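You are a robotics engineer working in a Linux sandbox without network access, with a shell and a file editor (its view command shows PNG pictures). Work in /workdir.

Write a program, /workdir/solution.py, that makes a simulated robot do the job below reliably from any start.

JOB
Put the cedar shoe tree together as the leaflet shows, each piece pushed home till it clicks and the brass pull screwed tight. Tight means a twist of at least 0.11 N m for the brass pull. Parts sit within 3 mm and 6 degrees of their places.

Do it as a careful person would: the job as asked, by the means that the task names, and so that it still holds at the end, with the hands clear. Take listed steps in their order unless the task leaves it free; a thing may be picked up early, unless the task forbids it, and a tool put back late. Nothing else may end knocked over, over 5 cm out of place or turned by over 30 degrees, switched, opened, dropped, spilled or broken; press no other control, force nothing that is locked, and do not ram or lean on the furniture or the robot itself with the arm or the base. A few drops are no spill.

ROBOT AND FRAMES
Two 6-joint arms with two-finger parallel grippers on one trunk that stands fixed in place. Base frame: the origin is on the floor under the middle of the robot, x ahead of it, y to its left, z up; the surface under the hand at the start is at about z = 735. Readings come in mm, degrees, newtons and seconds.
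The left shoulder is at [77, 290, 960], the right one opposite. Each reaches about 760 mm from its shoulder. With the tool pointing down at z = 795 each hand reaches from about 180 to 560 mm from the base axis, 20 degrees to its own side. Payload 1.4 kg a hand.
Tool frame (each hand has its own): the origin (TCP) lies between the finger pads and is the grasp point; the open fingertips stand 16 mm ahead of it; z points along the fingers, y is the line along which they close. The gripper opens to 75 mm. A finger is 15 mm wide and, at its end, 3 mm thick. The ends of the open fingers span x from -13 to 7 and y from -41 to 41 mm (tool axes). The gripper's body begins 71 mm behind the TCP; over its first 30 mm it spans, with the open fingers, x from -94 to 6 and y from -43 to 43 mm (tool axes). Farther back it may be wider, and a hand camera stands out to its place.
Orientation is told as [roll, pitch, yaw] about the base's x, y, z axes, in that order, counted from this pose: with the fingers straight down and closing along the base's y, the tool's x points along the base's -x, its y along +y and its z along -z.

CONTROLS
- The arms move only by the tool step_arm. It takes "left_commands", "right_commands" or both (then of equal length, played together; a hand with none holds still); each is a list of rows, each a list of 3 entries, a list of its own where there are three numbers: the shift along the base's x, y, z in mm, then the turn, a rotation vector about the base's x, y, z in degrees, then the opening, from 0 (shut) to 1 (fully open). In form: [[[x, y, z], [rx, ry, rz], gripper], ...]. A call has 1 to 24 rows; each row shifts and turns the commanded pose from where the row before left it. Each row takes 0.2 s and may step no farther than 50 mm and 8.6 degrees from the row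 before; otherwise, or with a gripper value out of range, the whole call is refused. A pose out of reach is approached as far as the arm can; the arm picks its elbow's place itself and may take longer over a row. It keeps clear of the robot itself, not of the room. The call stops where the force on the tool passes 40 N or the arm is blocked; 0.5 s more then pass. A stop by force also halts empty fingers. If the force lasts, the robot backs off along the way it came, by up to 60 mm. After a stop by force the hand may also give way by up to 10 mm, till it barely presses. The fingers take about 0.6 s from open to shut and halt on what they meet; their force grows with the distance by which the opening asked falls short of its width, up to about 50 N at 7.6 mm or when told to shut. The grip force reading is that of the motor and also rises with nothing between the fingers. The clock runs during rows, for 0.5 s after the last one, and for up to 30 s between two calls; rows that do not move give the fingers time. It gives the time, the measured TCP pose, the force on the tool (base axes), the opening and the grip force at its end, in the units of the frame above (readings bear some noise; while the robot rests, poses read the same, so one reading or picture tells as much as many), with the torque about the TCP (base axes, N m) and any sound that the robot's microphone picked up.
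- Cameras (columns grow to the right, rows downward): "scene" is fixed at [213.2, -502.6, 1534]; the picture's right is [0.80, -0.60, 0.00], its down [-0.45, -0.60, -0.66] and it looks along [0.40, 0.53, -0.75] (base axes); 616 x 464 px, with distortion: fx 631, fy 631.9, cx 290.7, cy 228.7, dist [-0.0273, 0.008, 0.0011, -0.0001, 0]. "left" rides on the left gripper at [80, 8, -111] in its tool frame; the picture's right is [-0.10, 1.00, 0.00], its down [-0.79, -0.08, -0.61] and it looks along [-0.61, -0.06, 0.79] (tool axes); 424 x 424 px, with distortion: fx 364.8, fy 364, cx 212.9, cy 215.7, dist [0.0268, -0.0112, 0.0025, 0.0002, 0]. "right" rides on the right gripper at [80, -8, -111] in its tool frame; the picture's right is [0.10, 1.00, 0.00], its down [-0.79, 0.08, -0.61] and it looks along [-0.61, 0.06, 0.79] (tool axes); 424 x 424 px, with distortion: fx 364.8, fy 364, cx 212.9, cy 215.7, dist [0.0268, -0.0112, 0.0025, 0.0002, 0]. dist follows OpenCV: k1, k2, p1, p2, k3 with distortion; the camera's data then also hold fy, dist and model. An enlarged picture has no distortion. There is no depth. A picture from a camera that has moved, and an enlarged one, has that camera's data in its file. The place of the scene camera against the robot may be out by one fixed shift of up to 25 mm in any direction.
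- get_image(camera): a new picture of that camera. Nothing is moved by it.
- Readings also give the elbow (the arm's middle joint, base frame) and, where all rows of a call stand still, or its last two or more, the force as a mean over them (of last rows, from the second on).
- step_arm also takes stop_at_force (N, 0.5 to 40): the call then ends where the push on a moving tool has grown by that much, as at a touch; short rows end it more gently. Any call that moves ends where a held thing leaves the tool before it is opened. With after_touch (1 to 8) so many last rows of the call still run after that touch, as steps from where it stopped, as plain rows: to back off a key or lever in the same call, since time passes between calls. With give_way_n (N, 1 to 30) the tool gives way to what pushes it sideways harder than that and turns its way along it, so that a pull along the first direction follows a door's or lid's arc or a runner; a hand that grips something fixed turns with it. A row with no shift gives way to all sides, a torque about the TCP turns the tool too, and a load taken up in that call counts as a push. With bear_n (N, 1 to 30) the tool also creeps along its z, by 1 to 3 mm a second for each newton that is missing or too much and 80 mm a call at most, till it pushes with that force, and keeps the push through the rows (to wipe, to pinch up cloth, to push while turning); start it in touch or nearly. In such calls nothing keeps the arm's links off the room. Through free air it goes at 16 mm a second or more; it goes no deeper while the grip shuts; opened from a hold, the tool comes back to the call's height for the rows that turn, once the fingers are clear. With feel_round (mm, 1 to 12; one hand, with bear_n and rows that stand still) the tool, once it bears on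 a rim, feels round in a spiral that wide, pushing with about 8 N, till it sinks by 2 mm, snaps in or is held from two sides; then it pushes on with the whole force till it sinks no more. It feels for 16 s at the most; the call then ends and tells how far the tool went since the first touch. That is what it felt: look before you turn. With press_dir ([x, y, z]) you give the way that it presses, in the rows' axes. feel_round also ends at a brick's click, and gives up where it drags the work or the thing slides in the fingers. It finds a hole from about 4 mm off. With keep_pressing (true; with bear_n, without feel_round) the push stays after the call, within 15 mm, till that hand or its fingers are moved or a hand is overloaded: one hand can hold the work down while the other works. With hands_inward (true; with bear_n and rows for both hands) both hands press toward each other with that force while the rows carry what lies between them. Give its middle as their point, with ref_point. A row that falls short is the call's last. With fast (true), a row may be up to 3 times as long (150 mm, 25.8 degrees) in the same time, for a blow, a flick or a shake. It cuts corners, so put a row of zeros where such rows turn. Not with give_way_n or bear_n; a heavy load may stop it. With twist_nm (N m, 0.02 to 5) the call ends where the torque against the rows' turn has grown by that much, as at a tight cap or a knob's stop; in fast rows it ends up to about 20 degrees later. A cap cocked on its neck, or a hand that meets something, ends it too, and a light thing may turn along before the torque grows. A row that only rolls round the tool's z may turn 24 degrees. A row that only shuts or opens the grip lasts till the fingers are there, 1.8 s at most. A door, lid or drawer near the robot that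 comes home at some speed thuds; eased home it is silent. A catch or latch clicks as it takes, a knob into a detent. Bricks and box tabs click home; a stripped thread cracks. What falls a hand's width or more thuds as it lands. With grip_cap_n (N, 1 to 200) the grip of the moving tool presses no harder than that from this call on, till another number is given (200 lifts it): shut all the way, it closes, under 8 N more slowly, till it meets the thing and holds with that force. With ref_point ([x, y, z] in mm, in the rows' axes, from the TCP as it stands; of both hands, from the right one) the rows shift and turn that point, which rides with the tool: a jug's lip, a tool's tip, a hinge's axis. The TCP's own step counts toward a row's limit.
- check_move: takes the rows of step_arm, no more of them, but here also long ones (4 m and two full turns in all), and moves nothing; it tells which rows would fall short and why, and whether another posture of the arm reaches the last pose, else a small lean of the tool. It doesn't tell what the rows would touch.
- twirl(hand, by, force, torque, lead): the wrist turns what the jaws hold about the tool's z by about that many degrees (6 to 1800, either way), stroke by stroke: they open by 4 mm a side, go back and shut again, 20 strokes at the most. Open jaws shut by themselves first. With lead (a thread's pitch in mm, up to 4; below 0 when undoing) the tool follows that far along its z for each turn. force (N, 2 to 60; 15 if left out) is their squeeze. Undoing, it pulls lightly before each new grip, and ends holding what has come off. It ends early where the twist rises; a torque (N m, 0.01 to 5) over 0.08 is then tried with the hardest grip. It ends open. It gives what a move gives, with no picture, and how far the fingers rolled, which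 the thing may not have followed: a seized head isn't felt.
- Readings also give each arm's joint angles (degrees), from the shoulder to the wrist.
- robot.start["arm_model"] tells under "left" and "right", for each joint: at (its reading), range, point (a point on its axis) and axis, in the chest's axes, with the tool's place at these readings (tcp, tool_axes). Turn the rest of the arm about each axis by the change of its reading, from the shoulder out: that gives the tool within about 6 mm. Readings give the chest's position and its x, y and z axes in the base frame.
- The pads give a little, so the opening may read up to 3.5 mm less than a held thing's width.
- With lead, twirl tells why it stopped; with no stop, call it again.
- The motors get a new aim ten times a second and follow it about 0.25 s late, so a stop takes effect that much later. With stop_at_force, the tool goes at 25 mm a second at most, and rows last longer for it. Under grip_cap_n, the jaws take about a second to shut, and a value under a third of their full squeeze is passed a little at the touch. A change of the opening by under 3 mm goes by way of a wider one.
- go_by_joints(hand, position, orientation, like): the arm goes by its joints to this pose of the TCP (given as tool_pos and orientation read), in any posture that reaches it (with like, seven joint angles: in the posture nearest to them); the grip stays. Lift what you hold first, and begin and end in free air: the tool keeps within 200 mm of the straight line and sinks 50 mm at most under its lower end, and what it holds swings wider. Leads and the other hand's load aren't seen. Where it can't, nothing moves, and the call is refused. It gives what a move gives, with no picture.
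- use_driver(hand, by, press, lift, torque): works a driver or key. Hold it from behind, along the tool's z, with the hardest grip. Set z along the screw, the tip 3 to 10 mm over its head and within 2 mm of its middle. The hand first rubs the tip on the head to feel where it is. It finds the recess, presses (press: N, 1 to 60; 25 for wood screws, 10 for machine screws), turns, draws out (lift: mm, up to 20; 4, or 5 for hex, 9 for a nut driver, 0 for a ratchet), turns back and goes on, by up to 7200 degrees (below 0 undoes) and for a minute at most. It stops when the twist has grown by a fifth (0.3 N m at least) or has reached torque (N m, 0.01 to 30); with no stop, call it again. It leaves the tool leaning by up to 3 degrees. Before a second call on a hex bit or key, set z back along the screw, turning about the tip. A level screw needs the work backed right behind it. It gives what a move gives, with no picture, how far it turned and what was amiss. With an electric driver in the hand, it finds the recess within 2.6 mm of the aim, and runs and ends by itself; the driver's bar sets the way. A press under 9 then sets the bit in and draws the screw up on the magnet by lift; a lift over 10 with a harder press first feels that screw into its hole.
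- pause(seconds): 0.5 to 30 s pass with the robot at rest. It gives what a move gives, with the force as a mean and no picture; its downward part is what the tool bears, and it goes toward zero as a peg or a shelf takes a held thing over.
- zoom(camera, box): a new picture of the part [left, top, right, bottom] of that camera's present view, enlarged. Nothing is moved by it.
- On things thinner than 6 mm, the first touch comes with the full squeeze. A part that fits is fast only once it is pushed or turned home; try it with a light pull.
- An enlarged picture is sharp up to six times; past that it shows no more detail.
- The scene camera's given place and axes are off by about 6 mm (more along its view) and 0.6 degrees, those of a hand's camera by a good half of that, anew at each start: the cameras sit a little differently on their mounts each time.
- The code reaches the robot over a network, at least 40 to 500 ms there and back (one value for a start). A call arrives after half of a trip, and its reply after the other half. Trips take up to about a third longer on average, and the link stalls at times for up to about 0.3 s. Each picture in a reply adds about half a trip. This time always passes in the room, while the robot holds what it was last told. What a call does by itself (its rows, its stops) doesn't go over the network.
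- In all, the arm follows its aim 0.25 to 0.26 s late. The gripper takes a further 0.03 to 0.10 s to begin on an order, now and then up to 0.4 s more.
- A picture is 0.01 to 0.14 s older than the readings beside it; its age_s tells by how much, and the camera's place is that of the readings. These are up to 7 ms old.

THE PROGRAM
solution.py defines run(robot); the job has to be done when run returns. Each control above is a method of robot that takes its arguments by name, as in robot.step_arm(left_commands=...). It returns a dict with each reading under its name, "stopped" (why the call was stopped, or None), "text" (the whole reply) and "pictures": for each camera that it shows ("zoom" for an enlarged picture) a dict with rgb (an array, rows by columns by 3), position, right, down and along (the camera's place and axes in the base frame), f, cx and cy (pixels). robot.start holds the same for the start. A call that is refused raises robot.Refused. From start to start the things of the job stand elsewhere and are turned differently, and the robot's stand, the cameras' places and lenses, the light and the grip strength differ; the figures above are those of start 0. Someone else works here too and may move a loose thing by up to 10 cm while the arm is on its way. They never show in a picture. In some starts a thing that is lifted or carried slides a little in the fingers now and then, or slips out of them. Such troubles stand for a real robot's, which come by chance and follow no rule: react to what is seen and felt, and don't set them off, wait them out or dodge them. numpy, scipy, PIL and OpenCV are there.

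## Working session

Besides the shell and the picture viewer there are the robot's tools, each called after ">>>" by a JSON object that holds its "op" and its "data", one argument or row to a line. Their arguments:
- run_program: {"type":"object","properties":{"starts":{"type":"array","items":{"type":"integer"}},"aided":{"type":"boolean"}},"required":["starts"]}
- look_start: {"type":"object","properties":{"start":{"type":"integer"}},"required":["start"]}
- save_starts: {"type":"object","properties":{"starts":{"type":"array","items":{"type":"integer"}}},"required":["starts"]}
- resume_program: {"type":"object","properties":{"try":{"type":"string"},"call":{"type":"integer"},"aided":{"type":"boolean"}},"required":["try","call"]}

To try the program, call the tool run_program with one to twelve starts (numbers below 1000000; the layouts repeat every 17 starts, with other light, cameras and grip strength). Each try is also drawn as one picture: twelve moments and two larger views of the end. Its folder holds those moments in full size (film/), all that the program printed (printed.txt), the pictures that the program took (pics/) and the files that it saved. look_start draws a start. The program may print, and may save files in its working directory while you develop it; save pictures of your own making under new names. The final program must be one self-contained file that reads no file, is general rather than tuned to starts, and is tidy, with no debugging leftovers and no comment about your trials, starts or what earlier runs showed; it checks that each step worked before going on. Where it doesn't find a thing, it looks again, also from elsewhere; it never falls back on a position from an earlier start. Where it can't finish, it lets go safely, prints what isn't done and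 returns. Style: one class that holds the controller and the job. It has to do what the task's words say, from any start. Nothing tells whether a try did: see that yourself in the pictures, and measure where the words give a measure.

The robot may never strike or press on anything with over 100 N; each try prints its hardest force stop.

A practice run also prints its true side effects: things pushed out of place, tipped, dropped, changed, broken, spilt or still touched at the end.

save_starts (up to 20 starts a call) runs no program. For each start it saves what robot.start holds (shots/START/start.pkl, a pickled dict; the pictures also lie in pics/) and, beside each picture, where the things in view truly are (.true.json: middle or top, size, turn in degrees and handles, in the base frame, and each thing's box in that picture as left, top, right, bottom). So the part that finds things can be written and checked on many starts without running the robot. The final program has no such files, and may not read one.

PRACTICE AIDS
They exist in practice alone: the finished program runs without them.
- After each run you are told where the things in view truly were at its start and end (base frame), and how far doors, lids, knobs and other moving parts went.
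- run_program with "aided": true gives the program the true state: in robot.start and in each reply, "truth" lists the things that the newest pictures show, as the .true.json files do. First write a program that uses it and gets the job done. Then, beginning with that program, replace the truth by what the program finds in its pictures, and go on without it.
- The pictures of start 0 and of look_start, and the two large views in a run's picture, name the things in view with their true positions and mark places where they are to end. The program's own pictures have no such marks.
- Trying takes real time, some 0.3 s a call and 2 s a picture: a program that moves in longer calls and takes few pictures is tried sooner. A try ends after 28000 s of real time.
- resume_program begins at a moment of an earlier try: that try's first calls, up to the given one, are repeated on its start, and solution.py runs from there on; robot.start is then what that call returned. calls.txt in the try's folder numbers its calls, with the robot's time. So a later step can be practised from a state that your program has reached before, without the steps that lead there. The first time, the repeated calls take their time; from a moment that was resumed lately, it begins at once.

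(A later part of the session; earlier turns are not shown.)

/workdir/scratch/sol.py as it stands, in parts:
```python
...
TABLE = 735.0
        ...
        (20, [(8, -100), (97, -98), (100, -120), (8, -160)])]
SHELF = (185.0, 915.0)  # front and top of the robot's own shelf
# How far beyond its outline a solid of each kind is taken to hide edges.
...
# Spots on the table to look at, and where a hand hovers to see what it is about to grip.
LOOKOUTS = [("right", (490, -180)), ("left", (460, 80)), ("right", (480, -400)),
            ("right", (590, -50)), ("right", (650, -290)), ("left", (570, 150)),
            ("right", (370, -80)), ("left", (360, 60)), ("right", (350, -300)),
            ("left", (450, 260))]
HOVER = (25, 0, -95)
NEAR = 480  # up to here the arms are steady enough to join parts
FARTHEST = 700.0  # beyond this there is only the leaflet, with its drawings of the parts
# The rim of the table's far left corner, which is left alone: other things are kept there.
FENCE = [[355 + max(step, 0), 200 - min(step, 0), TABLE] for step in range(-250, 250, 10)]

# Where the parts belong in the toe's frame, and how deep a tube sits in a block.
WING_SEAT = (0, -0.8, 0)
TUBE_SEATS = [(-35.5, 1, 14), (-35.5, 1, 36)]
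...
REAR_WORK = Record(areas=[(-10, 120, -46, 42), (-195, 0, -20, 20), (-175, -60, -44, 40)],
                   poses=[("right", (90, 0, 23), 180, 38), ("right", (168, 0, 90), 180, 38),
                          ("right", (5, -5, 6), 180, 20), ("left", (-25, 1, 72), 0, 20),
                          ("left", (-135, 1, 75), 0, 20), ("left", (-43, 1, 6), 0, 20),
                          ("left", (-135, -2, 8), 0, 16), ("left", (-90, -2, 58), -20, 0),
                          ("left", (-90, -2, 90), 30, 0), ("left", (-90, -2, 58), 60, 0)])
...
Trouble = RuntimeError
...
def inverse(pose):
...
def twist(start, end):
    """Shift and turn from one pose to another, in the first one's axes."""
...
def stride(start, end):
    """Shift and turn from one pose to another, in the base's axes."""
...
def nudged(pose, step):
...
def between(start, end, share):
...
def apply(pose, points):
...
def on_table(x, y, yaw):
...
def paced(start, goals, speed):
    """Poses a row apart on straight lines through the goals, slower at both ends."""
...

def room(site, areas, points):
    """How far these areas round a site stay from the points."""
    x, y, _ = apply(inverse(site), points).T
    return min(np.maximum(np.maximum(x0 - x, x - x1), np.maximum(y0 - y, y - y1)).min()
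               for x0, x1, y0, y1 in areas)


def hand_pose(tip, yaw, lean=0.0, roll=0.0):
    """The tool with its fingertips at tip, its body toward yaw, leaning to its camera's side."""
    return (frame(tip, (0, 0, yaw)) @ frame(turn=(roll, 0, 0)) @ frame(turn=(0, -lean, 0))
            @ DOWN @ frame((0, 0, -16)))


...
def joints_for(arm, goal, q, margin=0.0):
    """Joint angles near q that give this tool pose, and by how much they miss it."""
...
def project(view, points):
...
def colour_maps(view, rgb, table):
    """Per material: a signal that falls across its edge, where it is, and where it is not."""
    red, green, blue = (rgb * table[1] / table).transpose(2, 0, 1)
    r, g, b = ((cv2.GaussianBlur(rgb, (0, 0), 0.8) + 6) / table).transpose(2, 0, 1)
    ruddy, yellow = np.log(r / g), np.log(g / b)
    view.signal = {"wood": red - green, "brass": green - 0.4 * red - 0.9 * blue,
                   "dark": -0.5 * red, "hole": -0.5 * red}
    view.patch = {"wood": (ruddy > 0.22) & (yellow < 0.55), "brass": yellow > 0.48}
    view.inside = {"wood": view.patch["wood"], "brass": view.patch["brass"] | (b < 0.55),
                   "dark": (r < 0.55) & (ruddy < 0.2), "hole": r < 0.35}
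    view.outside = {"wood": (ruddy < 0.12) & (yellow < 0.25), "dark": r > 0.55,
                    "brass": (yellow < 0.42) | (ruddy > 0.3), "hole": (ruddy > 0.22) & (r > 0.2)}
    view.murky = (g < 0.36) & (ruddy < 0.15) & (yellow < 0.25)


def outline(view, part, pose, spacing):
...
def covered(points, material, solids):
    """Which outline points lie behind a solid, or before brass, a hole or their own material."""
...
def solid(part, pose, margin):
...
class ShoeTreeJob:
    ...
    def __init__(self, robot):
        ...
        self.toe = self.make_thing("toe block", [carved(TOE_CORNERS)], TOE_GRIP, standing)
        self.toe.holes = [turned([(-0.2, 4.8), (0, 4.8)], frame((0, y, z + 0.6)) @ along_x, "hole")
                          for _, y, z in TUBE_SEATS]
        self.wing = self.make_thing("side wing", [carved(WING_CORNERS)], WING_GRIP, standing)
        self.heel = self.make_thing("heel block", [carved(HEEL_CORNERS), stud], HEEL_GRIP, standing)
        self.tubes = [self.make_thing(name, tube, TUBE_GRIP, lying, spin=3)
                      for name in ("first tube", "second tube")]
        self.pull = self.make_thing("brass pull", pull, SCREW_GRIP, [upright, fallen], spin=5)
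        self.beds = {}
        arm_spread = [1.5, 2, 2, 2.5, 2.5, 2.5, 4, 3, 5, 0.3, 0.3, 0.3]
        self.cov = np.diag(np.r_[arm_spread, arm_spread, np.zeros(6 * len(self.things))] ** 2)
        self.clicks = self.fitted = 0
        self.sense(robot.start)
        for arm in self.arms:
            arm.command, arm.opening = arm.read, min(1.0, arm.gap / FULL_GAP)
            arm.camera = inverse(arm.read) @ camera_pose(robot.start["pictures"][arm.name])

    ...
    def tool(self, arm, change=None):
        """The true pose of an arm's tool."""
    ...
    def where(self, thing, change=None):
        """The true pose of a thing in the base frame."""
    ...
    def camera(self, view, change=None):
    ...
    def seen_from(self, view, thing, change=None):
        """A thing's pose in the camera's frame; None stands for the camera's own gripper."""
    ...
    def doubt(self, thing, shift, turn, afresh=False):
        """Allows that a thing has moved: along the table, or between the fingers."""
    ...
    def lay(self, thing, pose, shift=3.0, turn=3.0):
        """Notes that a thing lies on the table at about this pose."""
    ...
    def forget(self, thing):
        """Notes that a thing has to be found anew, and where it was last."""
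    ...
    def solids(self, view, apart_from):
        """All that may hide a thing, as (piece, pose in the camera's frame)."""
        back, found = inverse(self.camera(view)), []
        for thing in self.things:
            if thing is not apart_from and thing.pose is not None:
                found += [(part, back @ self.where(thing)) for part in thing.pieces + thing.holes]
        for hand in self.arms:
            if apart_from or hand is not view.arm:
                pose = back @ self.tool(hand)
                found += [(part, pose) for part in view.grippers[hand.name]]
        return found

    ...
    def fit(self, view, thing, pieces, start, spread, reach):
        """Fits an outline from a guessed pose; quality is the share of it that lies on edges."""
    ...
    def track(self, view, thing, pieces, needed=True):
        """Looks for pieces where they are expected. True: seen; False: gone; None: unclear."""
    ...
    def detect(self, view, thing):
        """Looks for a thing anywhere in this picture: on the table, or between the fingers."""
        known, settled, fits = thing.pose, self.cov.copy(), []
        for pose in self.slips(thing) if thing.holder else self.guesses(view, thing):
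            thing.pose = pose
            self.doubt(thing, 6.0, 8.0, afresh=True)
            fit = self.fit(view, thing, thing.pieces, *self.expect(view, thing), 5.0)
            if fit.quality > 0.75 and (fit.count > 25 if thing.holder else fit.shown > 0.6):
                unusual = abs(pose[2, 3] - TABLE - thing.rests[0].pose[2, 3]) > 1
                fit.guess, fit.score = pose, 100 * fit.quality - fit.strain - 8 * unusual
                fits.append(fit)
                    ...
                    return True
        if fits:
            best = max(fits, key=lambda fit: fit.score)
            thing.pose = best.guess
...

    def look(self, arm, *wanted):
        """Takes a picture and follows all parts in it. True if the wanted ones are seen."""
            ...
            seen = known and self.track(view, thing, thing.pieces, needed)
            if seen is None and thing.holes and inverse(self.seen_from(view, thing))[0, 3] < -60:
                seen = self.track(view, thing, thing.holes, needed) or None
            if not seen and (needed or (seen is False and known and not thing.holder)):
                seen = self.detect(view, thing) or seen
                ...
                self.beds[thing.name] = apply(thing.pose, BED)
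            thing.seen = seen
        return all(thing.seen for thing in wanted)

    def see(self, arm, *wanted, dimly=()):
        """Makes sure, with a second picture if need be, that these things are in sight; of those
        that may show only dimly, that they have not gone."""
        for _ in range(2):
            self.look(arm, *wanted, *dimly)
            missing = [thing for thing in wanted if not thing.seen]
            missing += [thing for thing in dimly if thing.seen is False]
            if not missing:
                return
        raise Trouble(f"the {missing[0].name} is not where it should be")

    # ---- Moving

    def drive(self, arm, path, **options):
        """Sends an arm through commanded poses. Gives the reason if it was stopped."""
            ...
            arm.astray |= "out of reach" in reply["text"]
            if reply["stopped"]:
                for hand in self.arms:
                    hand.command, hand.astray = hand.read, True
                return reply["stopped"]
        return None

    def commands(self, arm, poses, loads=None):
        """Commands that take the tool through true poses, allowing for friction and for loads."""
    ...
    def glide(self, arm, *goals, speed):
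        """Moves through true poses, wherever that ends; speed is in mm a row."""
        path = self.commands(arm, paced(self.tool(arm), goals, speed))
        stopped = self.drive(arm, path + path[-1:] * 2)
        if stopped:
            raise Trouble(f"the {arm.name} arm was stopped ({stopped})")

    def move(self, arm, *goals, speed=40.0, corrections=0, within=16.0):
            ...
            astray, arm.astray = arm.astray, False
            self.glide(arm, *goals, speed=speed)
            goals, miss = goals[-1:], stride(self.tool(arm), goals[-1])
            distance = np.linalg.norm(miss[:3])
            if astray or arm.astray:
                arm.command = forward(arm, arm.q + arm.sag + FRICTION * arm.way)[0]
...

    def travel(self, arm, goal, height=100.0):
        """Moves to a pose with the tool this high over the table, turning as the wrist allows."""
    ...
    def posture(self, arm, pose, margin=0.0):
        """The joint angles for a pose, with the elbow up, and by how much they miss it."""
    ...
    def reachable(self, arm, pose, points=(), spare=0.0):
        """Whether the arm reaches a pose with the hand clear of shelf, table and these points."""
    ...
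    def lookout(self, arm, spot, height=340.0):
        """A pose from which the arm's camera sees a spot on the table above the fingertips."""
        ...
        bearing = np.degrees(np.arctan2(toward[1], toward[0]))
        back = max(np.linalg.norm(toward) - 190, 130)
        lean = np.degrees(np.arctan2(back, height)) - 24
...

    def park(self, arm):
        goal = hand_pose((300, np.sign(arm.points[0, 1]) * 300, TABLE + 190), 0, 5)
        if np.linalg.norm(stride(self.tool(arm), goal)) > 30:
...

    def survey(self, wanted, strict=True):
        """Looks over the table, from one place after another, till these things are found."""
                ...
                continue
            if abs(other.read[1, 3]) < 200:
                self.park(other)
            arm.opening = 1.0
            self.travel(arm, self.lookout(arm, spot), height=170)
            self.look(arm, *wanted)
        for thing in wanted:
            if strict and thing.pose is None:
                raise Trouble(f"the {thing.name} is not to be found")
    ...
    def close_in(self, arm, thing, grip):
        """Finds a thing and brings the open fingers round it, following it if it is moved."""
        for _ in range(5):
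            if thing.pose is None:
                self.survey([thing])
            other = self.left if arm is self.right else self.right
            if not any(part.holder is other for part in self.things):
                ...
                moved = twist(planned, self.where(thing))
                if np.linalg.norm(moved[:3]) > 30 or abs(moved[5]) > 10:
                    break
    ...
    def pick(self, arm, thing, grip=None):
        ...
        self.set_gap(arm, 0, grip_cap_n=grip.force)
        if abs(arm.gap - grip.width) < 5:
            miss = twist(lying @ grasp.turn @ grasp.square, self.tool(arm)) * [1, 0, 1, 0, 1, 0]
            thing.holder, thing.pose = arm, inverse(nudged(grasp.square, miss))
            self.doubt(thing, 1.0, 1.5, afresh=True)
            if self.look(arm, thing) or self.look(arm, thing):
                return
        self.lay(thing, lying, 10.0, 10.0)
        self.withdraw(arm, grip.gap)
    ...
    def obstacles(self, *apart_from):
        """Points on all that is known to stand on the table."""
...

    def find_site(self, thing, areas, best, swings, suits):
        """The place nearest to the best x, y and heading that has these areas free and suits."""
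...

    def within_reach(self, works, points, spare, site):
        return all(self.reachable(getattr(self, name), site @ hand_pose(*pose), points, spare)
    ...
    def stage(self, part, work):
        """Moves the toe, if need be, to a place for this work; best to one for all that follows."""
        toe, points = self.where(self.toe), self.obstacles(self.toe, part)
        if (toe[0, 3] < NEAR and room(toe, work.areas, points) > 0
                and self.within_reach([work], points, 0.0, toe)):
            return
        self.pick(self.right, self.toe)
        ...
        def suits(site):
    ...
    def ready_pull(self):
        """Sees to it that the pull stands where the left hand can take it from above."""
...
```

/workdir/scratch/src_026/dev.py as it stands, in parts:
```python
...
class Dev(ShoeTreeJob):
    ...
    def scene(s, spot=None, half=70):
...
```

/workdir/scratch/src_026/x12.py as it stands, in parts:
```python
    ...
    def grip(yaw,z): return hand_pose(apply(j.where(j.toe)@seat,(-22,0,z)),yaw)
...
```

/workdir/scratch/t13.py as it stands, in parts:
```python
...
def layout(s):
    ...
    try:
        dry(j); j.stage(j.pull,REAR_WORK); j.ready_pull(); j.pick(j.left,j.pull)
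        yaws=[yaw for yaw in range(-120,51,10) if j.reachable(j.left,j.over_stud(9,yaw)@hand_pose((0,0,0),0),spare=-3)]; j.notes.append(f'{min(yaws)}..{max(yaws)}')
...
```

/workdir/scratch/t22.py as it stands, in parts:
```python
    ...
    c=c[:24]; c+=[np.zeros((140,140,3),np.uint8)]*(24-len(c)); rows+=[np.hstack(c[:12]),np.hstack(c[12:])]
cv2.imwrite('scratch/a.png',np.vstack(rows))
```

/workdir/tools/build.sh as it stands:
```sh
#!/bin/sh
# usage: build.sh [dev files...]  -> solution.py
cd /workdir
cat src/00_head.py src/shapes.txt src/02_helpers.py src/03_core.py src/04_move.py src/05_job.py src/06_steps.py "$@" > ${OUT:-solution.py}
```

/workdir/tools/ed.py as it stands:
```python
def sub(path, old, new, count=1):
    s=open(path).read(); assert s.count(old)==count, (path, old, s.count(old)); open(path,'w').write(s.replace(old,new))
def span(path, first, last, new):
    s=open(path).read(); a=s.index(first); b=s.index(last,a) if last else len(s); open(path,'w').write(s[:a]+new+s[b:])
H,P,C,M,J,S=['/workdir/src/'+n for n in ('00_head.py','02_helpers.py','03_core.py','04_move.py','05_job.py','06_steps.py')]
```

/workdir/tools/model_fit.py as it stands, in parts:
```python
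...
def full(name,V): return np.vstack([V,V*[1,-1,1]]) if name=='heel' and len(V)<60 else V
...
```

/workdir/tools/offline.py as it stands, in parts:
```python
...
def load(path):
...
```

View /workdir/start0/pics/000_scene.png

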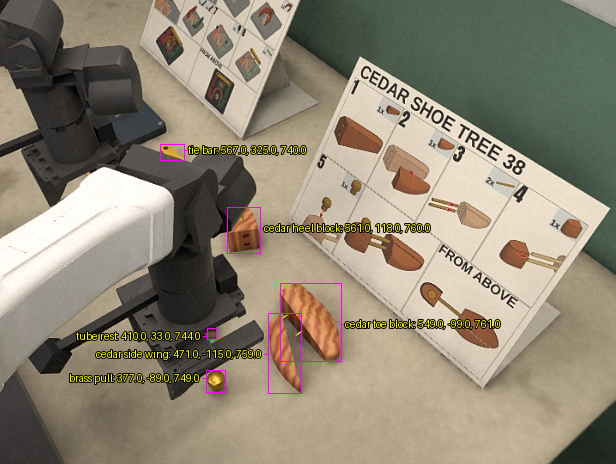

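```bash
cd /workdir && python3 - <<'E'
import pickle
log=pickle.load(open('runs/026_start18/log.pkl','rb'))
for n,(name,kw,out) in enumerate(log,1):
    if 84<=n<=113 and name=='step_arm': print(n,out['t'],out['left_finger_gap'],out['left_grip_force'],out['stopped'], [l for l in out['text'].split('\n') if not l.startswith(('t:','left_','right_','chest'))][:3])
import glob
for d in sorted(glob.glob('runs/026_*')):
    log=pickle.load(open(d+'/log.pkl','rb'))
    for n,(name,kw,out) in enumerate(log,1):
        if out.get('stopped') and 'left the tool' in out['stopped']: print(d,n,out['stopped'],out['left_finger_gap'],out['right_finger_gap'])
E
ls runs/026_start18 | head -30 | tr '\n' ' '; ls runs/026_start18/*.png runs/026_start18/*.txt
```

```text
84 133.2 30.4 0.1 None ["left joints allow a turn about the tool's z of: [60.0, -180.0]"]
85 135.0 30.4 0.0 None ["left joints allow a turn about the tool's z of: [60.0, -180.0]"]
86 136.2 30.4 0.1 None ["left joints allow a turn about the tool's z of: [60.0, -180.0]"]
87 137.4 30.4 0.0 None ["left joints allow a turn about the tool's z of: [60.0, -180.0]"]
88 138.8 7.7 45.5 None ["left joints allow a turn about the tool's z of: [60.0, -180.0]"]
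90 143.5 7.7 45.5 None ["left joints allow a turn about the tool's z of: [40.0, -210.0]"]
93 146.6 7.7 45.6 None ["left joints allow a turn about the tool's z of: [20.0, -230.0]"]
95 151.4 7.7 45.4 None ["right joints allow a turn about the tool's z of: [160.0, -80.0]"]
97 153.8 7.7 45.2 None ["right joints allow a turn about the tool's z of: [160.0, -80.0]"]
99 155.9 7.7 45.8 None ["right joints allow a turn about the tool's z of: [160.0, -80.0]"]
100 157.7 7.7 45.4 None ["right joints allow a turn about the tool's z of: [150.0, -80.0]"]
101 159.4 7.7 45.6 None ["right joints allow a turn about the tool's z of: [150.0, -80.0]"]
102 161.1 7.7 45.5 None ["right joints allow a turn about the tool's z of: [150.0, -80.0]"]
103 163.2 7.7 45.6 None ["right joints allow a turn about the tool's z of: [160.0, -80.0]"]
104 165.7 0.3 0.4 stopped in row 8 (left hand): the held thing left the tool; the commanded pose is now the measured one ["left joints allow a turn about the tool's z of: [20.0, -220.0]", 'stopped in row 8 (left hand): the held thing left the tool; the commanded pose is now the measured one']
105 166.9 0.3 0.4 None ["right joints allow a turn about the tool's z of: [150.0, -80.0]"]
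106 169.1 0.3 0.1 None ["right joints allow a turn about the tool's z of: [160.0, -80.0]"]
107 170.4 0.3 0.1 None ["right joints allow a turn about the tool's z of: [160.0, -80.0]"]
108 172.3 0.3 0.3 None ["right joints allow a turn about the tool's z of: [160.0, -80.0]"]
109 177.3 0.3 0.0 None ["right joints allow a turn about the tool's z of: [130.0, -120.0]"]
111 182.3 0.3 0.0 None ["left joints allow a turn about the tool's z of: [60.0, -180.0]"]
112 183.5 0.3 0.0 None ["left joints allow a turn about the tool's z of: [60.0, -180.0]"]
runs/026_start18 104 stopped in row 8 (left hand): the held thing left the tool; the commanded pose is now the measured one 0.3 27.3
runs/026_start25 17 stopped in row 9 (right hand): the held thing left the tool; the commanded pose is now the measured one 74.9 2.0
calls.txt cp_end.pkl cp_first_tube.pkl cp_side_wing.pkl film film.png log.pkl log.txt o003.jpg o005.jpg o008.jpg o010.jpg o016.jpg o019.jpg o021.jpg o026.jpg o028.jpg o030.jpg o035.jpg o037.jpg o041.jpg o045.jpg o053.jpg o057.jpg o059.jpg o062.jpg o064.jpg o066.jpg o078.jpg o081.jpg runs/026_start18/calls.txt
runs/026_start18/film.png
runs/026_start18/log.txt
runs/026_start18/printed.txt
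```

```bash
cd /workdir && cat > scratch/e1.py <<'E'
import sys; sys.path.insert(0,'tools')
from ed import *
# ---- head
span(H,'LOOKOUTS = [','HOVER =','''LOOKOUTS = [("right", (490, -180)), ("left", (460, 80)), ("right", (480, -400)),
            ("right", (590, -50)), ("right", (650, -290)), ("left", (570, 150)),
            ("right", (370, -80)), ("left", (360, 60)), ("right", (350, -300)),
            ("left", (450, 260)), ("left", (290, 260)), ("left", (270, 90)),
            ("right", (270, -100))]
''')
span(H,"# The rim of the table's far left","\n# Where the parts belong",'''# Spots of the table that are checked for other things before a part is put down.
CELLS = np.array(list(product(range(220, 560, 8), range(-440, 441, 8), [TABLE])))
''')
# ---- helpers
span(P,'def room(','def hand_pose','''def room(site, areas, points):
    """How far each point stays from these areas round a site."""
    x, y, _ = apply(inverse(site), points).T
    return np.min([np.max([x0 - x, x - x1, y0 - y, y - y1], 0) for x0, x1, y0, y1 in areas], 0)


''')
sub(P,'''    view.murky = (g < 0.36) & (ruddy < 0.15) & (yellow < 0.25)
''','''    view.murky = (g < 0.36) & (ruddy < 0.15) & (yellow < 0.25)
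    view.bare = (g > 0.36) & (np.abs(ruddy) < 0.12) & (np.abs(yellow) < 0.25)
''')
# ---- core
sub(C,'''        self.beds = {}
''','''        self.beds, self.surveyed, self.bare = {}, *np.zeros((2, len(CELLS)), bool)
''')
sub(C,'''        if fits:
            best = max(fits''','''        if thing is self.pull and not thing.holder:
            # Any small brass thing looks somewhat like the pull.
            fits = [fit for fit in fits if fit.quality > 0.88 and fit.shown > 0.9]
        if fits:
            best = max(fits''')
# ---- move
sub(M,'''            if seen is None and thing.holes and inverse(self.seen_from(view, thing))[0, 3] < -60:
                seen = self.track(view, thing, thing.holes, needed) or None
''','''            from_behind = known and inverse(self.seen_from(view, thing))[0, 3] < -60
            if not seen and thing.holes and from_behind:
                seen = self.track(view, thing, thing.holes, needed) or seen
''')
sub(M,'''            thing.seen = seen
        return all(thing.seen for thing in wanted)
''','''            thing.seen = seen
        if self.camera(view)[2, 3] > TABLE + 280:
            self.map_table(view)
        return all(thing.seen for thing in wanted)

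    def map_table(self, view):
        """Notes which spots of the table this picture shows, and which of them are bare."""
        points = apply(inverse(self.camera(view)), CELLS)
        pixels = project(view, points)
        shown = ((pixels > 2) & (pixels < view.size - 3)).all(1)
        known = [solid(part, pose, 8.0) for part, pose in self.solids(view, CELLS)]
        shown[shown] = ~covered(points[shown], None, known)
        column, row = pixels[shown].astype(int).T
        self.surveyed |= shown
        self.bare[shown] |= view.bare[row, column]
''')
sub(M,'''            if reply["stopped"]:
                for hand in self.arms:
                    hand.command, hand.astray = hand.read, True
                return reply["stopped"]
        return None
''','''            for hand in self.arms if reply["stopped"] else []:
                hand.command, hand.astray = hand.read, True
            for thing in self.things:
                if thing.holder and thing.holder.gap < 0.4 * thing.grip.width:
                    self.forget(thing)
                    raise Trouble(f"the {thing.name} has slipped out of the fingers")
            if reply["stopped"]:
                return reply["stopped"]
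        return None

    def settle(self, arm):
        """Waits till an arm has stopped swinging."""
        for _ in range(5):
            before = arm.read
            self.drive(arm, [arm.command])
            if np.linalg.norm(stride(before, arm.read)) < 1.0:
                break
''')
sub(M,'''        path = self.commands(arm, paced(self.tool(arm), goals, speed))
        stopped = self.drive(arm, path + path[-1:] * 2)
''','''        stretched = joints_for(arm, goals[-1], arm.q)[0][2] < STRETCHED
        path = self.commands(arm, paced(self.tool(arm), goals, speed / (1 + stretched)))
        if stretched:
            # Spread over the time of one swing, the last step does not set the arm swinging.
            before = ([arm.command] + path)[-2]
            path[-1:] = [between(before, path[-1], share) for share in np.linspace(0.2, 1, 5)]
        stopped = self.drive(arm, path + path[-1:] * 2)
''')
sub(M,'''            self.glide(arm, *goals, speed=speed)
            goals, miss''','''            self.glide(arm, *goals, speed=speed)
            if np.linalg.norm(stride(self.tool(arm), goals[-1])[:3]) > 5:
                self.settle(arm)
            goals, miss''')
sub(H,'''SHELF = (''','''STRETCHED = 50  # with its elbow bent less than this, an arm swings easily
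SHELF = (''')
sub(M,'back = max(np.linalg.norm(toward) - 190, 130)','back = max(np.linalg.norm(toward) - 190, 40)')
sub(M,'hand_pose((300, np.sign(arm.points[0, 1]) * 300, TABLE + 190), 0, 5)','hand_pose((285, np.sign(arm.points[0, 1]) * 390, TABLE + 190), 0, 5)')
sub(M,'''            if abs(other.read[1, 3]) < 200:
                self.park(other)
            arm.opening = 1.0
            self.travel(arm, self.lookout(arm, spot), height=170)
            self.look(arm, *wanted)
''','''            if abs(other.read[1, 3]) < 200:
                self.park(other)
            arm.opening = 1.0
            if self.reachable(arm, self.lookout(arm, spot)):
                self.travel(arm, self.lookout(arm, spot), height=170)
                self.look(arm, *wanted)
''')
sub(M,'''        for _ in range(5):
            if thing.pose is None:
                self.survey([thing])
            other''','''        upright = self.where(thing)[2, 2]
        for _ in range(5):
            if thing.pose is None:
                self.survey([thing])
            if abs(self.where(thing)[2, 2] - upright) > 0.3:
                raise Trouble(f"the {thing.name} does not lie as it did")
            other''')
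sub(M,'np.linalg.norm(moved[:3]) > 30 or abs(moved[5]) > 10','np.linalg.norm(moved[:3]) > 30 or np.linalg.norm(moved[3:]) > 10')
sub(M,'''        if abs(arm.gap - grip.width) < 5:
            miss = twist(lying @ grasp.turn @ grasp.square, self.tool(arm)) * [1, 0, 1, 0, 1, 0]
            thing.holder, thing.pose = arm, inverse(nudged(grasp.square, miss))
            self.doubt(thing, 1.0, 1.5, afresh=True)
            if self.look(arm, thing) or self.look(arm, thing):
                return
''','''        miss = twist(thing.origin @ grasp.square, self.tool(arm))
        # The fingers square up a round thing; a block may stay as askew as it lay.
        for skew in ([0, 0] if thing.spin else [0, 0.5, 1]) * (abs(arm.gap - grip.width) < 5):
            thing.holder = arm
            thing.pose = inverse(nudged(grasp.square, miss * [1, 0, 1, skew, 1, skew]))
            self.doubt(thing, 1.0, 1.5, afresh=True)
            if self.look(arm, thing):
                return
''')
span(M,'    def find_site(','    def within_reach','''    def clutter(self, site, areas, margin):
        """How many spots in these areas round a site have never been seen bare."""
        return (room(site, areas, CELLS[self.surveyed & ~self.bare]) < margin).sum()

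    def find_site(self, thing, areas, best, swings, suits):
        """The place nearest to the best x, y and heading that has these areas free and suits."""
        points, sites = self.obstacles(thing), []
        for x, y, swing in product(range(256, NEAR, 8), range(-280, 181, 20), swings):
            site = on_table(x, y, best[2] + swing)
            free = room(site, areas, points).min()
            cost = 0.2 * abs(x - best[0]) + 0.06 * abs(y - best[1]) + 12 * abs(swing) / max(swings)
            if free > 10:
                sites.append((cost - min(free, 25) + 8 * self.clutter(site, areas, 18), site))
        sites.sort(key=lambda entry: entry[0])
        return next((site for _, site in sites[:600] if suits(site)), None)

''')
sub(M,'''        if (toe[0, 3] < NEAR and room(toe, work.areas, points) > 0
                and self.within_reach([work], points, 0.0, toe)):
''','''        free = room(toe, work.areas, points).min() > 0 and self.clutter(toe, work.areas, 0) < 6
        if free and toe[0, 3] < NEAR and self.within_reach([work], points, 0.0, toe):
''')
sub(C,'''            if apart_from or hand is not view.arm:''','''            if apart_from is not None or hand is not view.arm:''')
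E
cp -r src scratch/src_026b; python3 scratch/e1.py; grep -n "def lookout\|def find_site\|def park" src/*.py
```

```text
src/05_job.py:4:    def lookout(self, arm, spot, height=340.0):
src/05_job.py:13:    def park(self, arm):
src/05_job.py:166:    def find_site(self, thing, areas, best, swings, suits):Traceback (most recent call last):
  File "/workdir/scratch/e1.py", line 100, in <module>
    sub(M,'back = max(np.linalg.norm(toward) - 190, 130)','back = max(np.linalg.norm(toward) - 190, 40)')
    ~~~^^^^^^^^^^^^^^^^^^^^^^^^^^^^^^^^^^^^^^^^^^^^^^^^^^^^^^^^^^^^^^^^^^^^^^^^^^^^^^^^^^^^^^^^^^^^^^^^^^
  File "/workdir/tools/ed.py", line 2, in sub
    s=open(path).read(); assert s.count(old)==count, (path, old, s.count(old)); open(path,'w').write(s.replace(old,new))
                                ^^^^^^^^^^^^^^^^^^^
AssertionError: ('/workdir/src/04_move.py', 'back = max(np.linalg.norm(toward) - 190, 130)', 0)
```

```bash
cd /workdir && cp scratch/src_026b/0*.py src/ && python3 - <<'E'
s=open('scratch/e1.py').read()
a=s.index("sub(M,'back = max(")
s=s[:a]+s[a:].replace('sub(M,','sub(J,').replace('span(M,','span(J,')
s=s.replace("self.solids(view, CELLS)","self.solids(view)")
s=s[:s.index("sub(C,'''            if apart_from or")]
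s+='''sub(C,"            if apart_from or hand is not view.arm:","            if hand is not apart_from:")
sub(C,"""    def solids(self, view, apart_from):
        \\"\\"\\"All that may hide a thing, as (piece, pose in the camera's frame).\\"\\"\\"""","""    def solids(self, view, apart_from=None):
        \\"\\"\\"All known things and both grippers, as (piece, pose in the camera's frame).\\"\\"\\"""")
sub(C,"for part, pose in self.solids(view, thing)]","for part, pose in self.solids(view, thing or view.arm)]")
'''
open('scratch/e1.py','w').write(s)
E
python3 scratch/e1.py && tools/build.sh src/dev.py src/xf.py && sed -n 40,80p tools/offline.py && cat > scratch/t26.py <<'E'
__import__('sys').path.insert(0,'tools')
from offline import *
import glob
ims=[]
for d in sys.argv[1:]:
    S=B=None
    n0=int([l for l in open(f'runs/{d}/log.txt') if 'CHECKPOINT side_wing' in l][0][1:].split(']')[0])
    for p in sorted(glob.glob(f'runs/{d}/v*.pkl')):
        if int(p[-7:-4])>n0: break
        job,view,rgb=load(p)
        if S is not None: job.surveyed,job.bare=S,B
        job.look(view.arm,*job.things); S,B=job.surveyed,job.bare
        ims.append(cv2.resize(rgb[...,::-1],(340,340)))
    m=np.full((len(CELLS),3),128,np.uint8); m[S]=(0,0,255); m[B]=255
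    m=m.reshape(43,111,3)[::-1,::-1]; m=cv2.resize(m,None,fx=6,fy=6,interpolation=cv2.INTER_NEAREST)
    for p in job.obstacles(): 
        cv2.circle(m,(int((440-p[1])/8*6+3),int((556-p[0])/8*6+3)),1,(0,160,0),-1)
    cv2.putText(m,d,(4,14),0,.5,(255,0,0)); print(d,(S&~B).sum())
    cv2.imwrite(f'scratch/m_{d}.png',m)
ms=[cv2.imread(f'scratch/m_{d}.png') for d in sys.argv[1:]]
if len(ms)%2: ms.append(ms[0]*0)
cv2.imwrite('scratch/a.png',np.vstack([np.hstack(ms[i:i+2]) for i in range(0,len(ms),2)]))
E
python3 scratch/t26.py $(cd runs; ls -d 026_*)
```

```text
    job.robot=Fake(r); name=list(r['pictures'])[0]; arm=getattr(job,name)
    return job,arm,r['pictures'][name]['rgb']
def edges(job,view,rgb,thing,pieces,pose,k=3,crop=True):
    """green: close edge, yellow: edge but far, red: none"""
    im=cv2.resize(np.ascontiguousarray(rgb[...,::-1]),None,fx=k,fy=k,interpolation=cv2.INTER_CUBIC); allp=[]
    others=[solid(p,q,MARGINS[p.material]) for p,q in job.solids(view,thing)]
    for part in pieces:
        scale=max(apply(pose,part.points)[:,2].mean(),60)/view.focal[0]
        P,N=outline(view,part,pose,max(2,1.2/scale)); px=project(view,P)
        keep=((px>5)&(px<view.size-6)).all(1)
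        keep[keep]=~covered(P[keep],part.material,others+[solid(o,pose,.3) for o in pieces if o is not part])
        if not keep.any(): continue
        P,N,px=P[keep],N[keep],px[keep]; off,found=find_edges(view,px,N,part.material,np.ceil(max(1.5,.8/scale))); allp.append(px)
        for p,o,f in zip(px,off,found):
            cv2.circle(im,tuple(np.round(((p+.5)*k-.5)*4).astype(int)),6,(0,0,255) if not f else (0,255,0) if abs(o*scale)<max(.45,.8*scale) else (0,255,255),-1,cv2.LINE_AA,2)
    if crop and allp:
        px=np.vstack(allp); c=(px.min(0)+px.max(0))/2; h=max((px.max(0)-px.min(0)).max()/2+15,40)
        M=np.float32([[1,0,-(c[0]-h)*k],[0,1,-(c[1]-h)*k]]); im=cv2.warpAffine(im,M,(int(2*h*k),)*2); im=cv2.resize(im,(600,600))
    return imTraceback (most recent call last):
  File "/workdir/scratch/t26.py", line 12, in <module>
    job.look(view.arm,*job.things); S,B=job.surveyed,job.bare
             ^^^^^^^^
AttributeError: 'types.SimpleNamespace' object has no attribute 'arm'. Did you mean: 'aim'?
```

```bash
cd /workdir && sed -i 's/job,view,rgb=load(p)/job,arm,rgb=load(p)/; s/job.look(view.arm,/job.look(arm,/' scratch/t26.py && python3 scratch/t26.py $(cd runs; ls -d 026_*)
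```

```text
026_start11 130
026_start18 103
026_start2 134
026_start23 23
026_start24 106
026_start25 167
026_start27 158
026_start3 44
026_start30 119
026_start32 87
026_start33 87
026_start5 119
```

View /workdir/scratch/a.png

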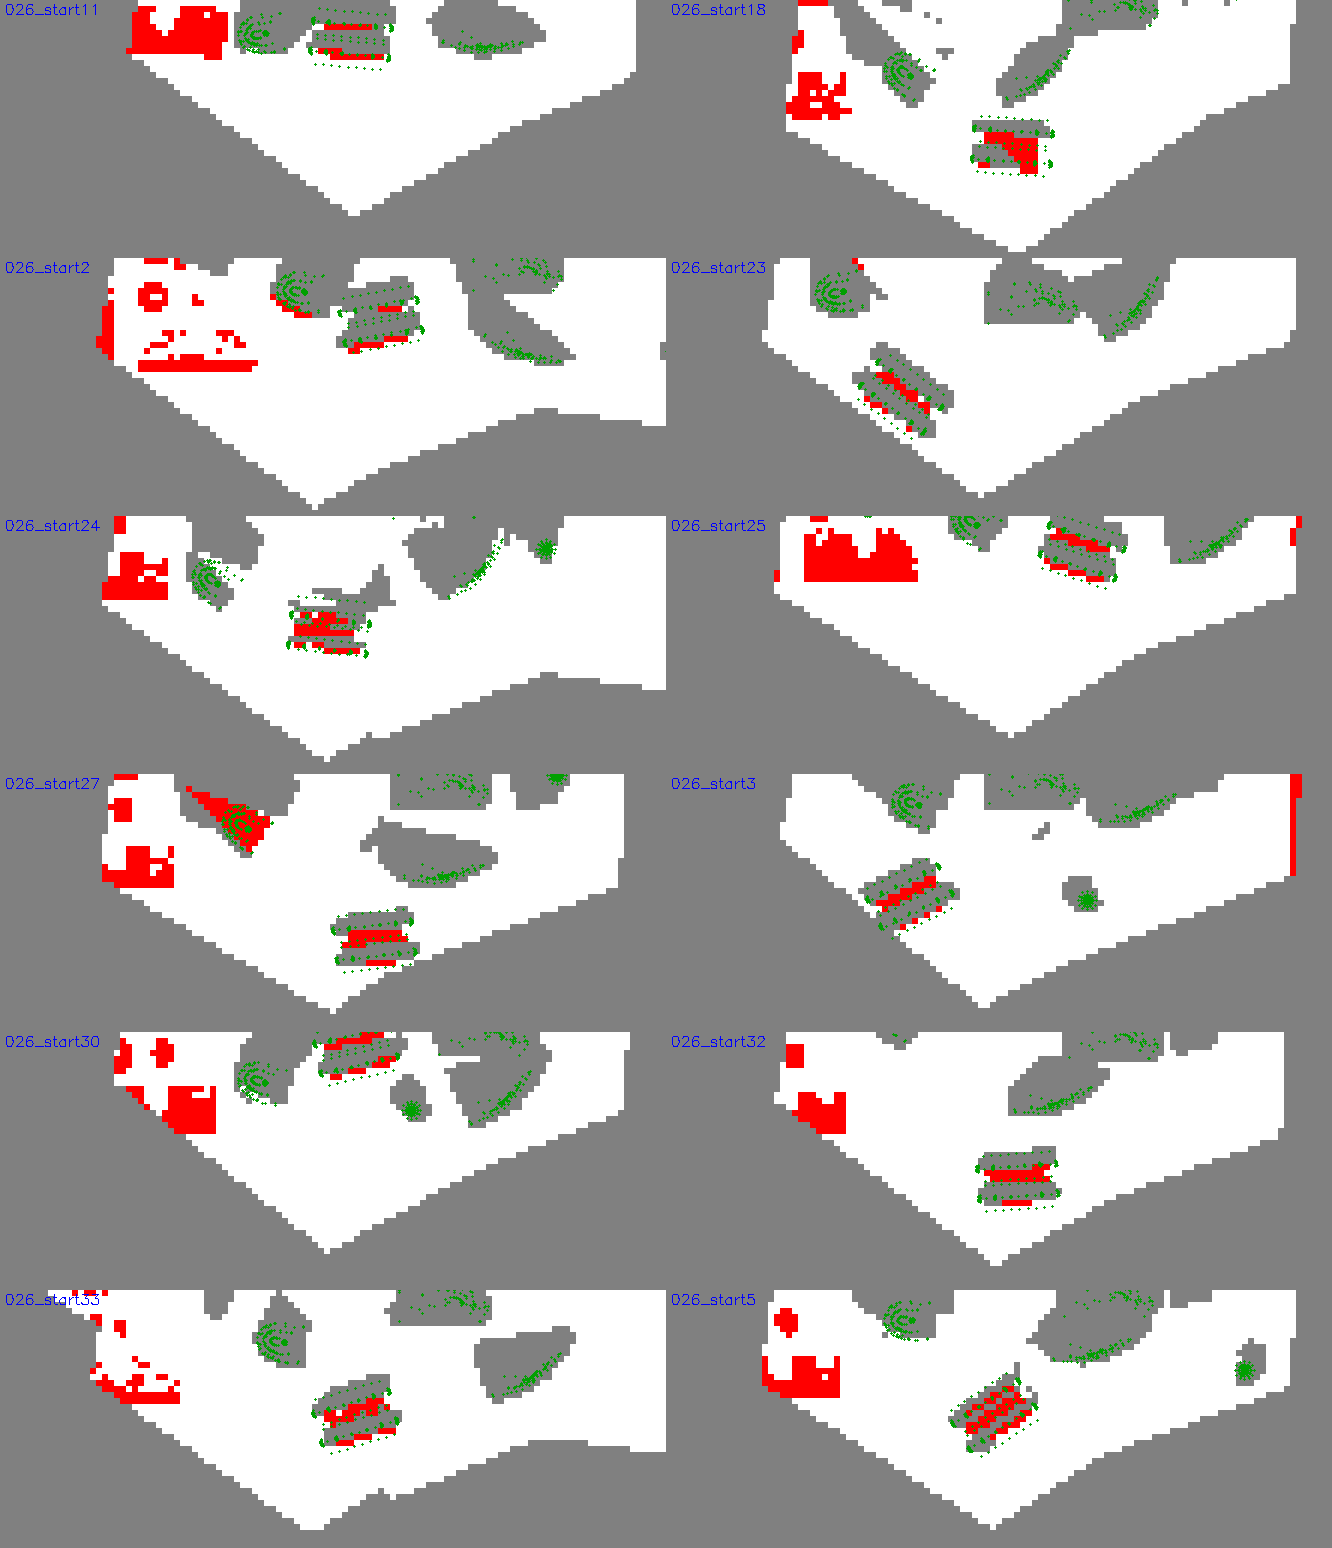

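```bash
cd /workdir && python3 - <<'E'
import json,glob
T=json.load(open(glob.glob('shots/2/pics/*scene.true.json')[0]))
for t in (T if isinstance(T,list) else T.get('things',T)): print({k:v for k,v in t.items() if k!='box'})
E
cat scratch/t19.py | head -40
```

```text
{'name': 'cedar toe block', 'centre': [549.0, -249.0, 761.0], 'size': [52.0, 53.0, 118.0], 'yaw': -168.0, 'tilt': 90, 'foot_top_z': [735.0, 787.0]}
{'name': 'cedar side wing', 'centre': [442.0, -255.0, 759.0], 'size': [49.0, 104.0, 25.0], 'yaw': -78.0, 'tilt': 90, 'foot_top_z': [735.0, 784.0]}
{'name': 'brass tube', 'centre': [459.0, -73.0, 753.0], 'size': [9.0, 9.0, 107.0], 'yaw': -170.0, 'tilt': 90, 'foot_top_z': [748.0, 758.0]}
{'name': 'brass tube', 'centre': [498.0, -65.0, 753.0], 'size': [9.0, 9.0, 107.0], 'yaw': -170.0, 'tilt': 90, 'foot_top_z': [748.0, 758.0]}
{'name': 'cedar heel block', 'centre': [518.0, 44.0, 760.0], 'size': [50.0, 53.0, 59.0], 'yaw': 18.0, 'tilt': 90, 'foot_top_z': [735.0, 785.0]}
{'name': 'brass pull', 'centre': [443.0, -459.0, 749.0], 'size': [25.0, 25.0, 29.0], 'yaw': -68.0, 'tilt': 0, 'foot_top_z': [735.0, 764.0]}
{'name': 'pivot pin', 'centre': [430.0, 128.0, 759.0], 'size': [18.0, 18.0, 40.0], 'yaw': 180.0, 'tilt': 0, 'foot_top_z': [739.0, 779.0]}
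{'name': 'last pin', 'centre': [430.0, 180.0, 773.0], 'size': [28.0, 28.0, 68.0], 'yaw': 180.0, 'tilt': 0, 'foot_top_z': [739.0, 807.0]}
{'name': 'pin block', 'centre': [430.0, 180.0, 749.0], 'size': [150.0, 44.0, 28.0], 'yaw': -90.0, 'tilt': 0, 'foot_top_z': [735.0, 763.0]}
{'name': 'pivot pin', 'centre': [430.0, 232.0, 759.0], 'size': [18.0, 18.0, 40.0], 'yaw': 180.0, 'tilt': 0, 'foot_top_z': [739.0, 779.0]}
{'name': 'tube rest', 'centre': [479.0, -69.0, 744.0], 'size': [85.0, 70.0, 18.0], 'yaw': -80.0, 'tilt': 0, 'foot_top_z': [735.0, 753.0]}
{'name': 'knurled nut', 'centre': [505.0, 175.0, 744.0], 'size': [28.0, 28.0, 18.0], 'yaw': 180.0, 'tilt': 0, 'foot_top_z': [735.0, 753.0]}
{'name': 'tie bar', 'centre': [567.0, 175.0, 740.0], 'size': [148.0, 20.0, 10.0], 'yaw': -88.0, 'tilt': 0, 'foot_top_z': [735.0, 745.0]}
{'name': 'shoe tree leaflet', 'centre': [690.0, -186.0, 868.0], 'size': [420.0, 193.0, 265.0], 'yaw': -91.0, 'tilt': 0, 'foot_top_z': [735.0, 1000.0]}
import sys; sys.path.insert(0,'scratch'); sys.path.insert(0,'tools')
from t13 import *
def top(j,s,extra=()):
    im=np.full((560,420,3),235,np.uint8)
    px=lambda p:(np.c_[(380-np.atleast_2d(p)[:,1])*0.55,(760-np.atleast_2d(p)[:,0])*0.85*0+ (760-np.atleast_2d(p)[:,0])*0.55]).astype(np.int32)
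    im=np.full((340,400,3),235,np.uint8)
    for x in range(200,800,100): cv2.line(im,tuple(px([x,380])[0].tolist()),tuple(px([x,-400])[0].tolist()),(210,210,210))
    for y in range(-300,400,100): cv2.line(im,tuple(px([150,y])[0].tolist()),tuple(px([760,y])[0].tolist()),(210,210,210) if y else (170,170,170))
    T={}
    for c in('scene','left','right'):
        for t in json.load(open(f'shots/{s}/pics/000_{c}.true.json'))['things']: T[t['name']]=t
    for n,t in T.items():
        if any(k in n for k in('cedar','brass','tube')): continue
        c=t.get('centre') or t.get('top'); sz=t.get('size',[20,20,20])
        P=apply(on_table(c[0],c[1],t.get('yaw',0)),[[a*sz[0]/2,b*sz[1]/2,0] for a,b in((1,1),(1,-1),(-1,-1),(-1,1))])
        cv2.polylines(im,[px(P)],True,(200,0,0)); 
    for b in j.beds.values(): cv2.fillConvexPoly(im,cv2.convexHull(px(b)),(160,160,160))
    for t in j.things:
        if t.pose is None: continue
        for p in t.pieces: cv2.fillConvexPoly(im,cv2.convexHull(px(apply(t.pose,p.points))),(60,110,190) if p.material=='wood' else (0,190,220))
    cv2.putText(im,str(s),(4,16),0,.6,(0,0,0),1)
    return im
if __name__=='__main__':
    ims=[top(layout(s),s) for s in range(17)]+[np.zeros((340,400,3),np.uint8)]*3
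    cv2.imwrite('scratch/a.png',np.vstack([np.hstack(ims[i:i+5]) for i in range(0,20,5)]))
```

```bash
cd /workdir && python3 - <<'E'
s=open('scratch/t13.py').read()
s=s.replace("    return j\n","""    T={}
    for c in('scene','left','right'):
        for t in json.load(open(f'shots/{s}/pics/000_{c}.true.json'))['things']: T[t['name']]=t
    for n,t in T.items():
        if n in('pin block','tie bar','knurled nut','tube rest'):
            c,z=t['centre'],t['size']; j.surveyed|=room(on_table(c[0],c[1],t['yaw']),[(-z[0]/2,z[0]/2,-z[1]/2,z[1]/2)],CELLS)<0
    return j
""")
s=s.replace("""j.stage(j.pull,REAR_WORK); j.ready_pull()""","""j.stage(j.pull,REAR_WORK); j.ready_pull()""")
open('scratch/t13.py','w').write(s)
E
python3 scratch/t13.py | cut -c1-260; cat > scratch/t27.py <<'E'
__import__('sys').path.insert(0,'scratch')
from t13 import *
j=layout(2)
for name,spot in LOOKOUTS: 
    a=getattr(j,name); p=j.lookout(a,spot); print(name,spot,j.reachable(a,p),p[:3,3],j.posture(a,p)[0])
for x in range(180,720,40):
    print(x,''.join('#' if j.reachable(a:=(j.left if y>0 else j.right),j.lookout(a,(x,y))) else '.' for y in range(500,-501,-25)))
for a in j.arms:
    g=hand_pose((285,np.sign(a.points[0,1])*390,TABLE+190),0,5); print(j.reachable(a,g),j.posture(a,g))
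E
python3 scratch/t27.py
```

```text
0 r:toe (296,-80,-90) r:side l:first l:second l:heel[-8,0,2] r:brass (400,180,40) l:brass -120..50 0.8
1 r:toe (328,180,-90) r:side l:first l:second l:heel r:brass (432,100,-10) l:brass -120..50 1.4
2 r:toe (328,-80,-90) r:side l:first l:second l:heel r:brass (416,40,20) l:brass -120..50 0.7
3 r:toe (304,-100,-90) r:side l:first l:second l:heel r:brass (416,-20,40) l:brass -120..50 0.7
4 r:toe (328,-80,-90) r:side l:first[-4,0,1] l:second l:heel r:brass (408,60,20) l:brass -120..50 0.7
5 r:toe (304,180,-90) r:side l:first l:second l:heel r:brass (416,140,-10) l:brass -120..50 2.1
6 r:toe (320,-140,-98) r:side[4,0,11] l:first[-2,0,-6] l:second[-2,0,-6] l:heel r:brass (416,0,20) l:brass -120..50 1.9
7 r:toe[4,0,-1] (312,-100,-90) r:side[3,0,12] l:first l:second l:heel[-1,0,-6] r:brass (408,120,20) l:brass -120..50 0.9
8 r:toe[4,0,-1] (328,-80,-90) r:side[4,0,11] l:first[-15,0,5] l:second[-8,0,3] l:heel[-8,0,2] r:brass (408,60,20) l:brass -120..50 1.4
9 r:toe (304,40,-90) r:side l:first l:second l:heel r:brass (400,-60,60) l:brass -120..50 0.8
10 r:toe (328,160,-90) r:side l:first l:second l:heel r:brass (432,20,20) l:brass -120..50 0.6
11 r:toe[4,0,-1] (328,-80,-90) r:side l:first l:second l:heel r:brass (408,100,20) l:brass -120..50 0.7
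12 r:toe (312,-80,-90) r:side l:first l:second l:heel r:brass (400,100,40) l:brass -120..50 0.7
13 r:toe (328,-80,-90) r:side[1,0,6] l:first[-4,0,1] l:second l:heel r:brass (408,60,20) l:brass -120..50 0.9
14 r:toe (296,-80,-90) r:side l:first l:second l:heel r:brass (408,140,20) l:brass -120..50 0.7
15 r:toe (328,180,-90) r:side l:first l:second l:heel[-11,1,-9] r:brass (448,60,20) l:brass -120..50 1.2
16 r:toe (320,160,-90) r:side l:first l:second l:heel r:brass (432,120,20) l:brass -120..50 0.8
right (490, -180) True [ 342.2 -221.3  984.9] [ 15.6   2.1 100.5  64.4  90.   -0. ]
left (460, 80) True [318.4 157.9 986.8] [ 28.8   1.5 100.8  63.7  90.    0. ]
right (480, -400) True [ 342.6 -367.3  982. ] [-13.4   3.  100.1  65.5  90.   -0. ]
right (590, -50) True [ 340.3 -167.8 1008.9] [ 25.3  -5.3 104.   55.9  90.   -0. ]
right (650, -290) True [ 370.2 -294.8 1009.5] [  1.   -5.5 104.1  55.7  90.   -0. ]
left (570, 150) True [ 352.5  214.  1000.3] [ 16.4  -2.7 102.7  58.9  90.    0. ]
right (370, -80) True [ 288.2 -138.1  971.7] [35.4  6.4 98.9 69.4 90.  -0. ]
left (360, 60) True [279.4 124.6 972.5] [38.7  6.2 99.  69.1 90.   0. ]
right (350, -300) True [ 314.6 -300.   954.4] [ 0.  13.1 97.6 76.9 90.  -0. ]
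left (450, 260) True [341.2 271.2 974.1] [ 5.8  5.6 99.2 68.5 90.   0. ]
left (290, 260) False [291.4 259.8 945.6] [ 9.9 17.3 97.6 81.8 90.   0. ]
left (270, 90) True [241.8 118.3 955.6] [45.  12.5 97.7 76.4 90.   0. ]
right (270, -100) True [ 244.4 -124.4  954.4] [43.6 13.1 97.6 76.9 90.  -0. ]
180 ..#############..#######..#############..
220 #...#########...#########...#########...#
260 ##.............###########.............##
300 #####.......#################.......#####
340 #########################################
380 #########################################
420 #########################################
460 #########################################
500 #########################################
540 #########################################
580 #########################################
620 #########################################
660 #########################################
700 #########################################
True (array([-19.6,  -1.5, 114.3,  62.5,  88.3, -19.5]), np.float64(0.0001932377779826251))
True (array([-19.6,  -1.5, 114.3,  62.5,  88.3, -19.5]), np.float64(0.00019120688756107767))
```

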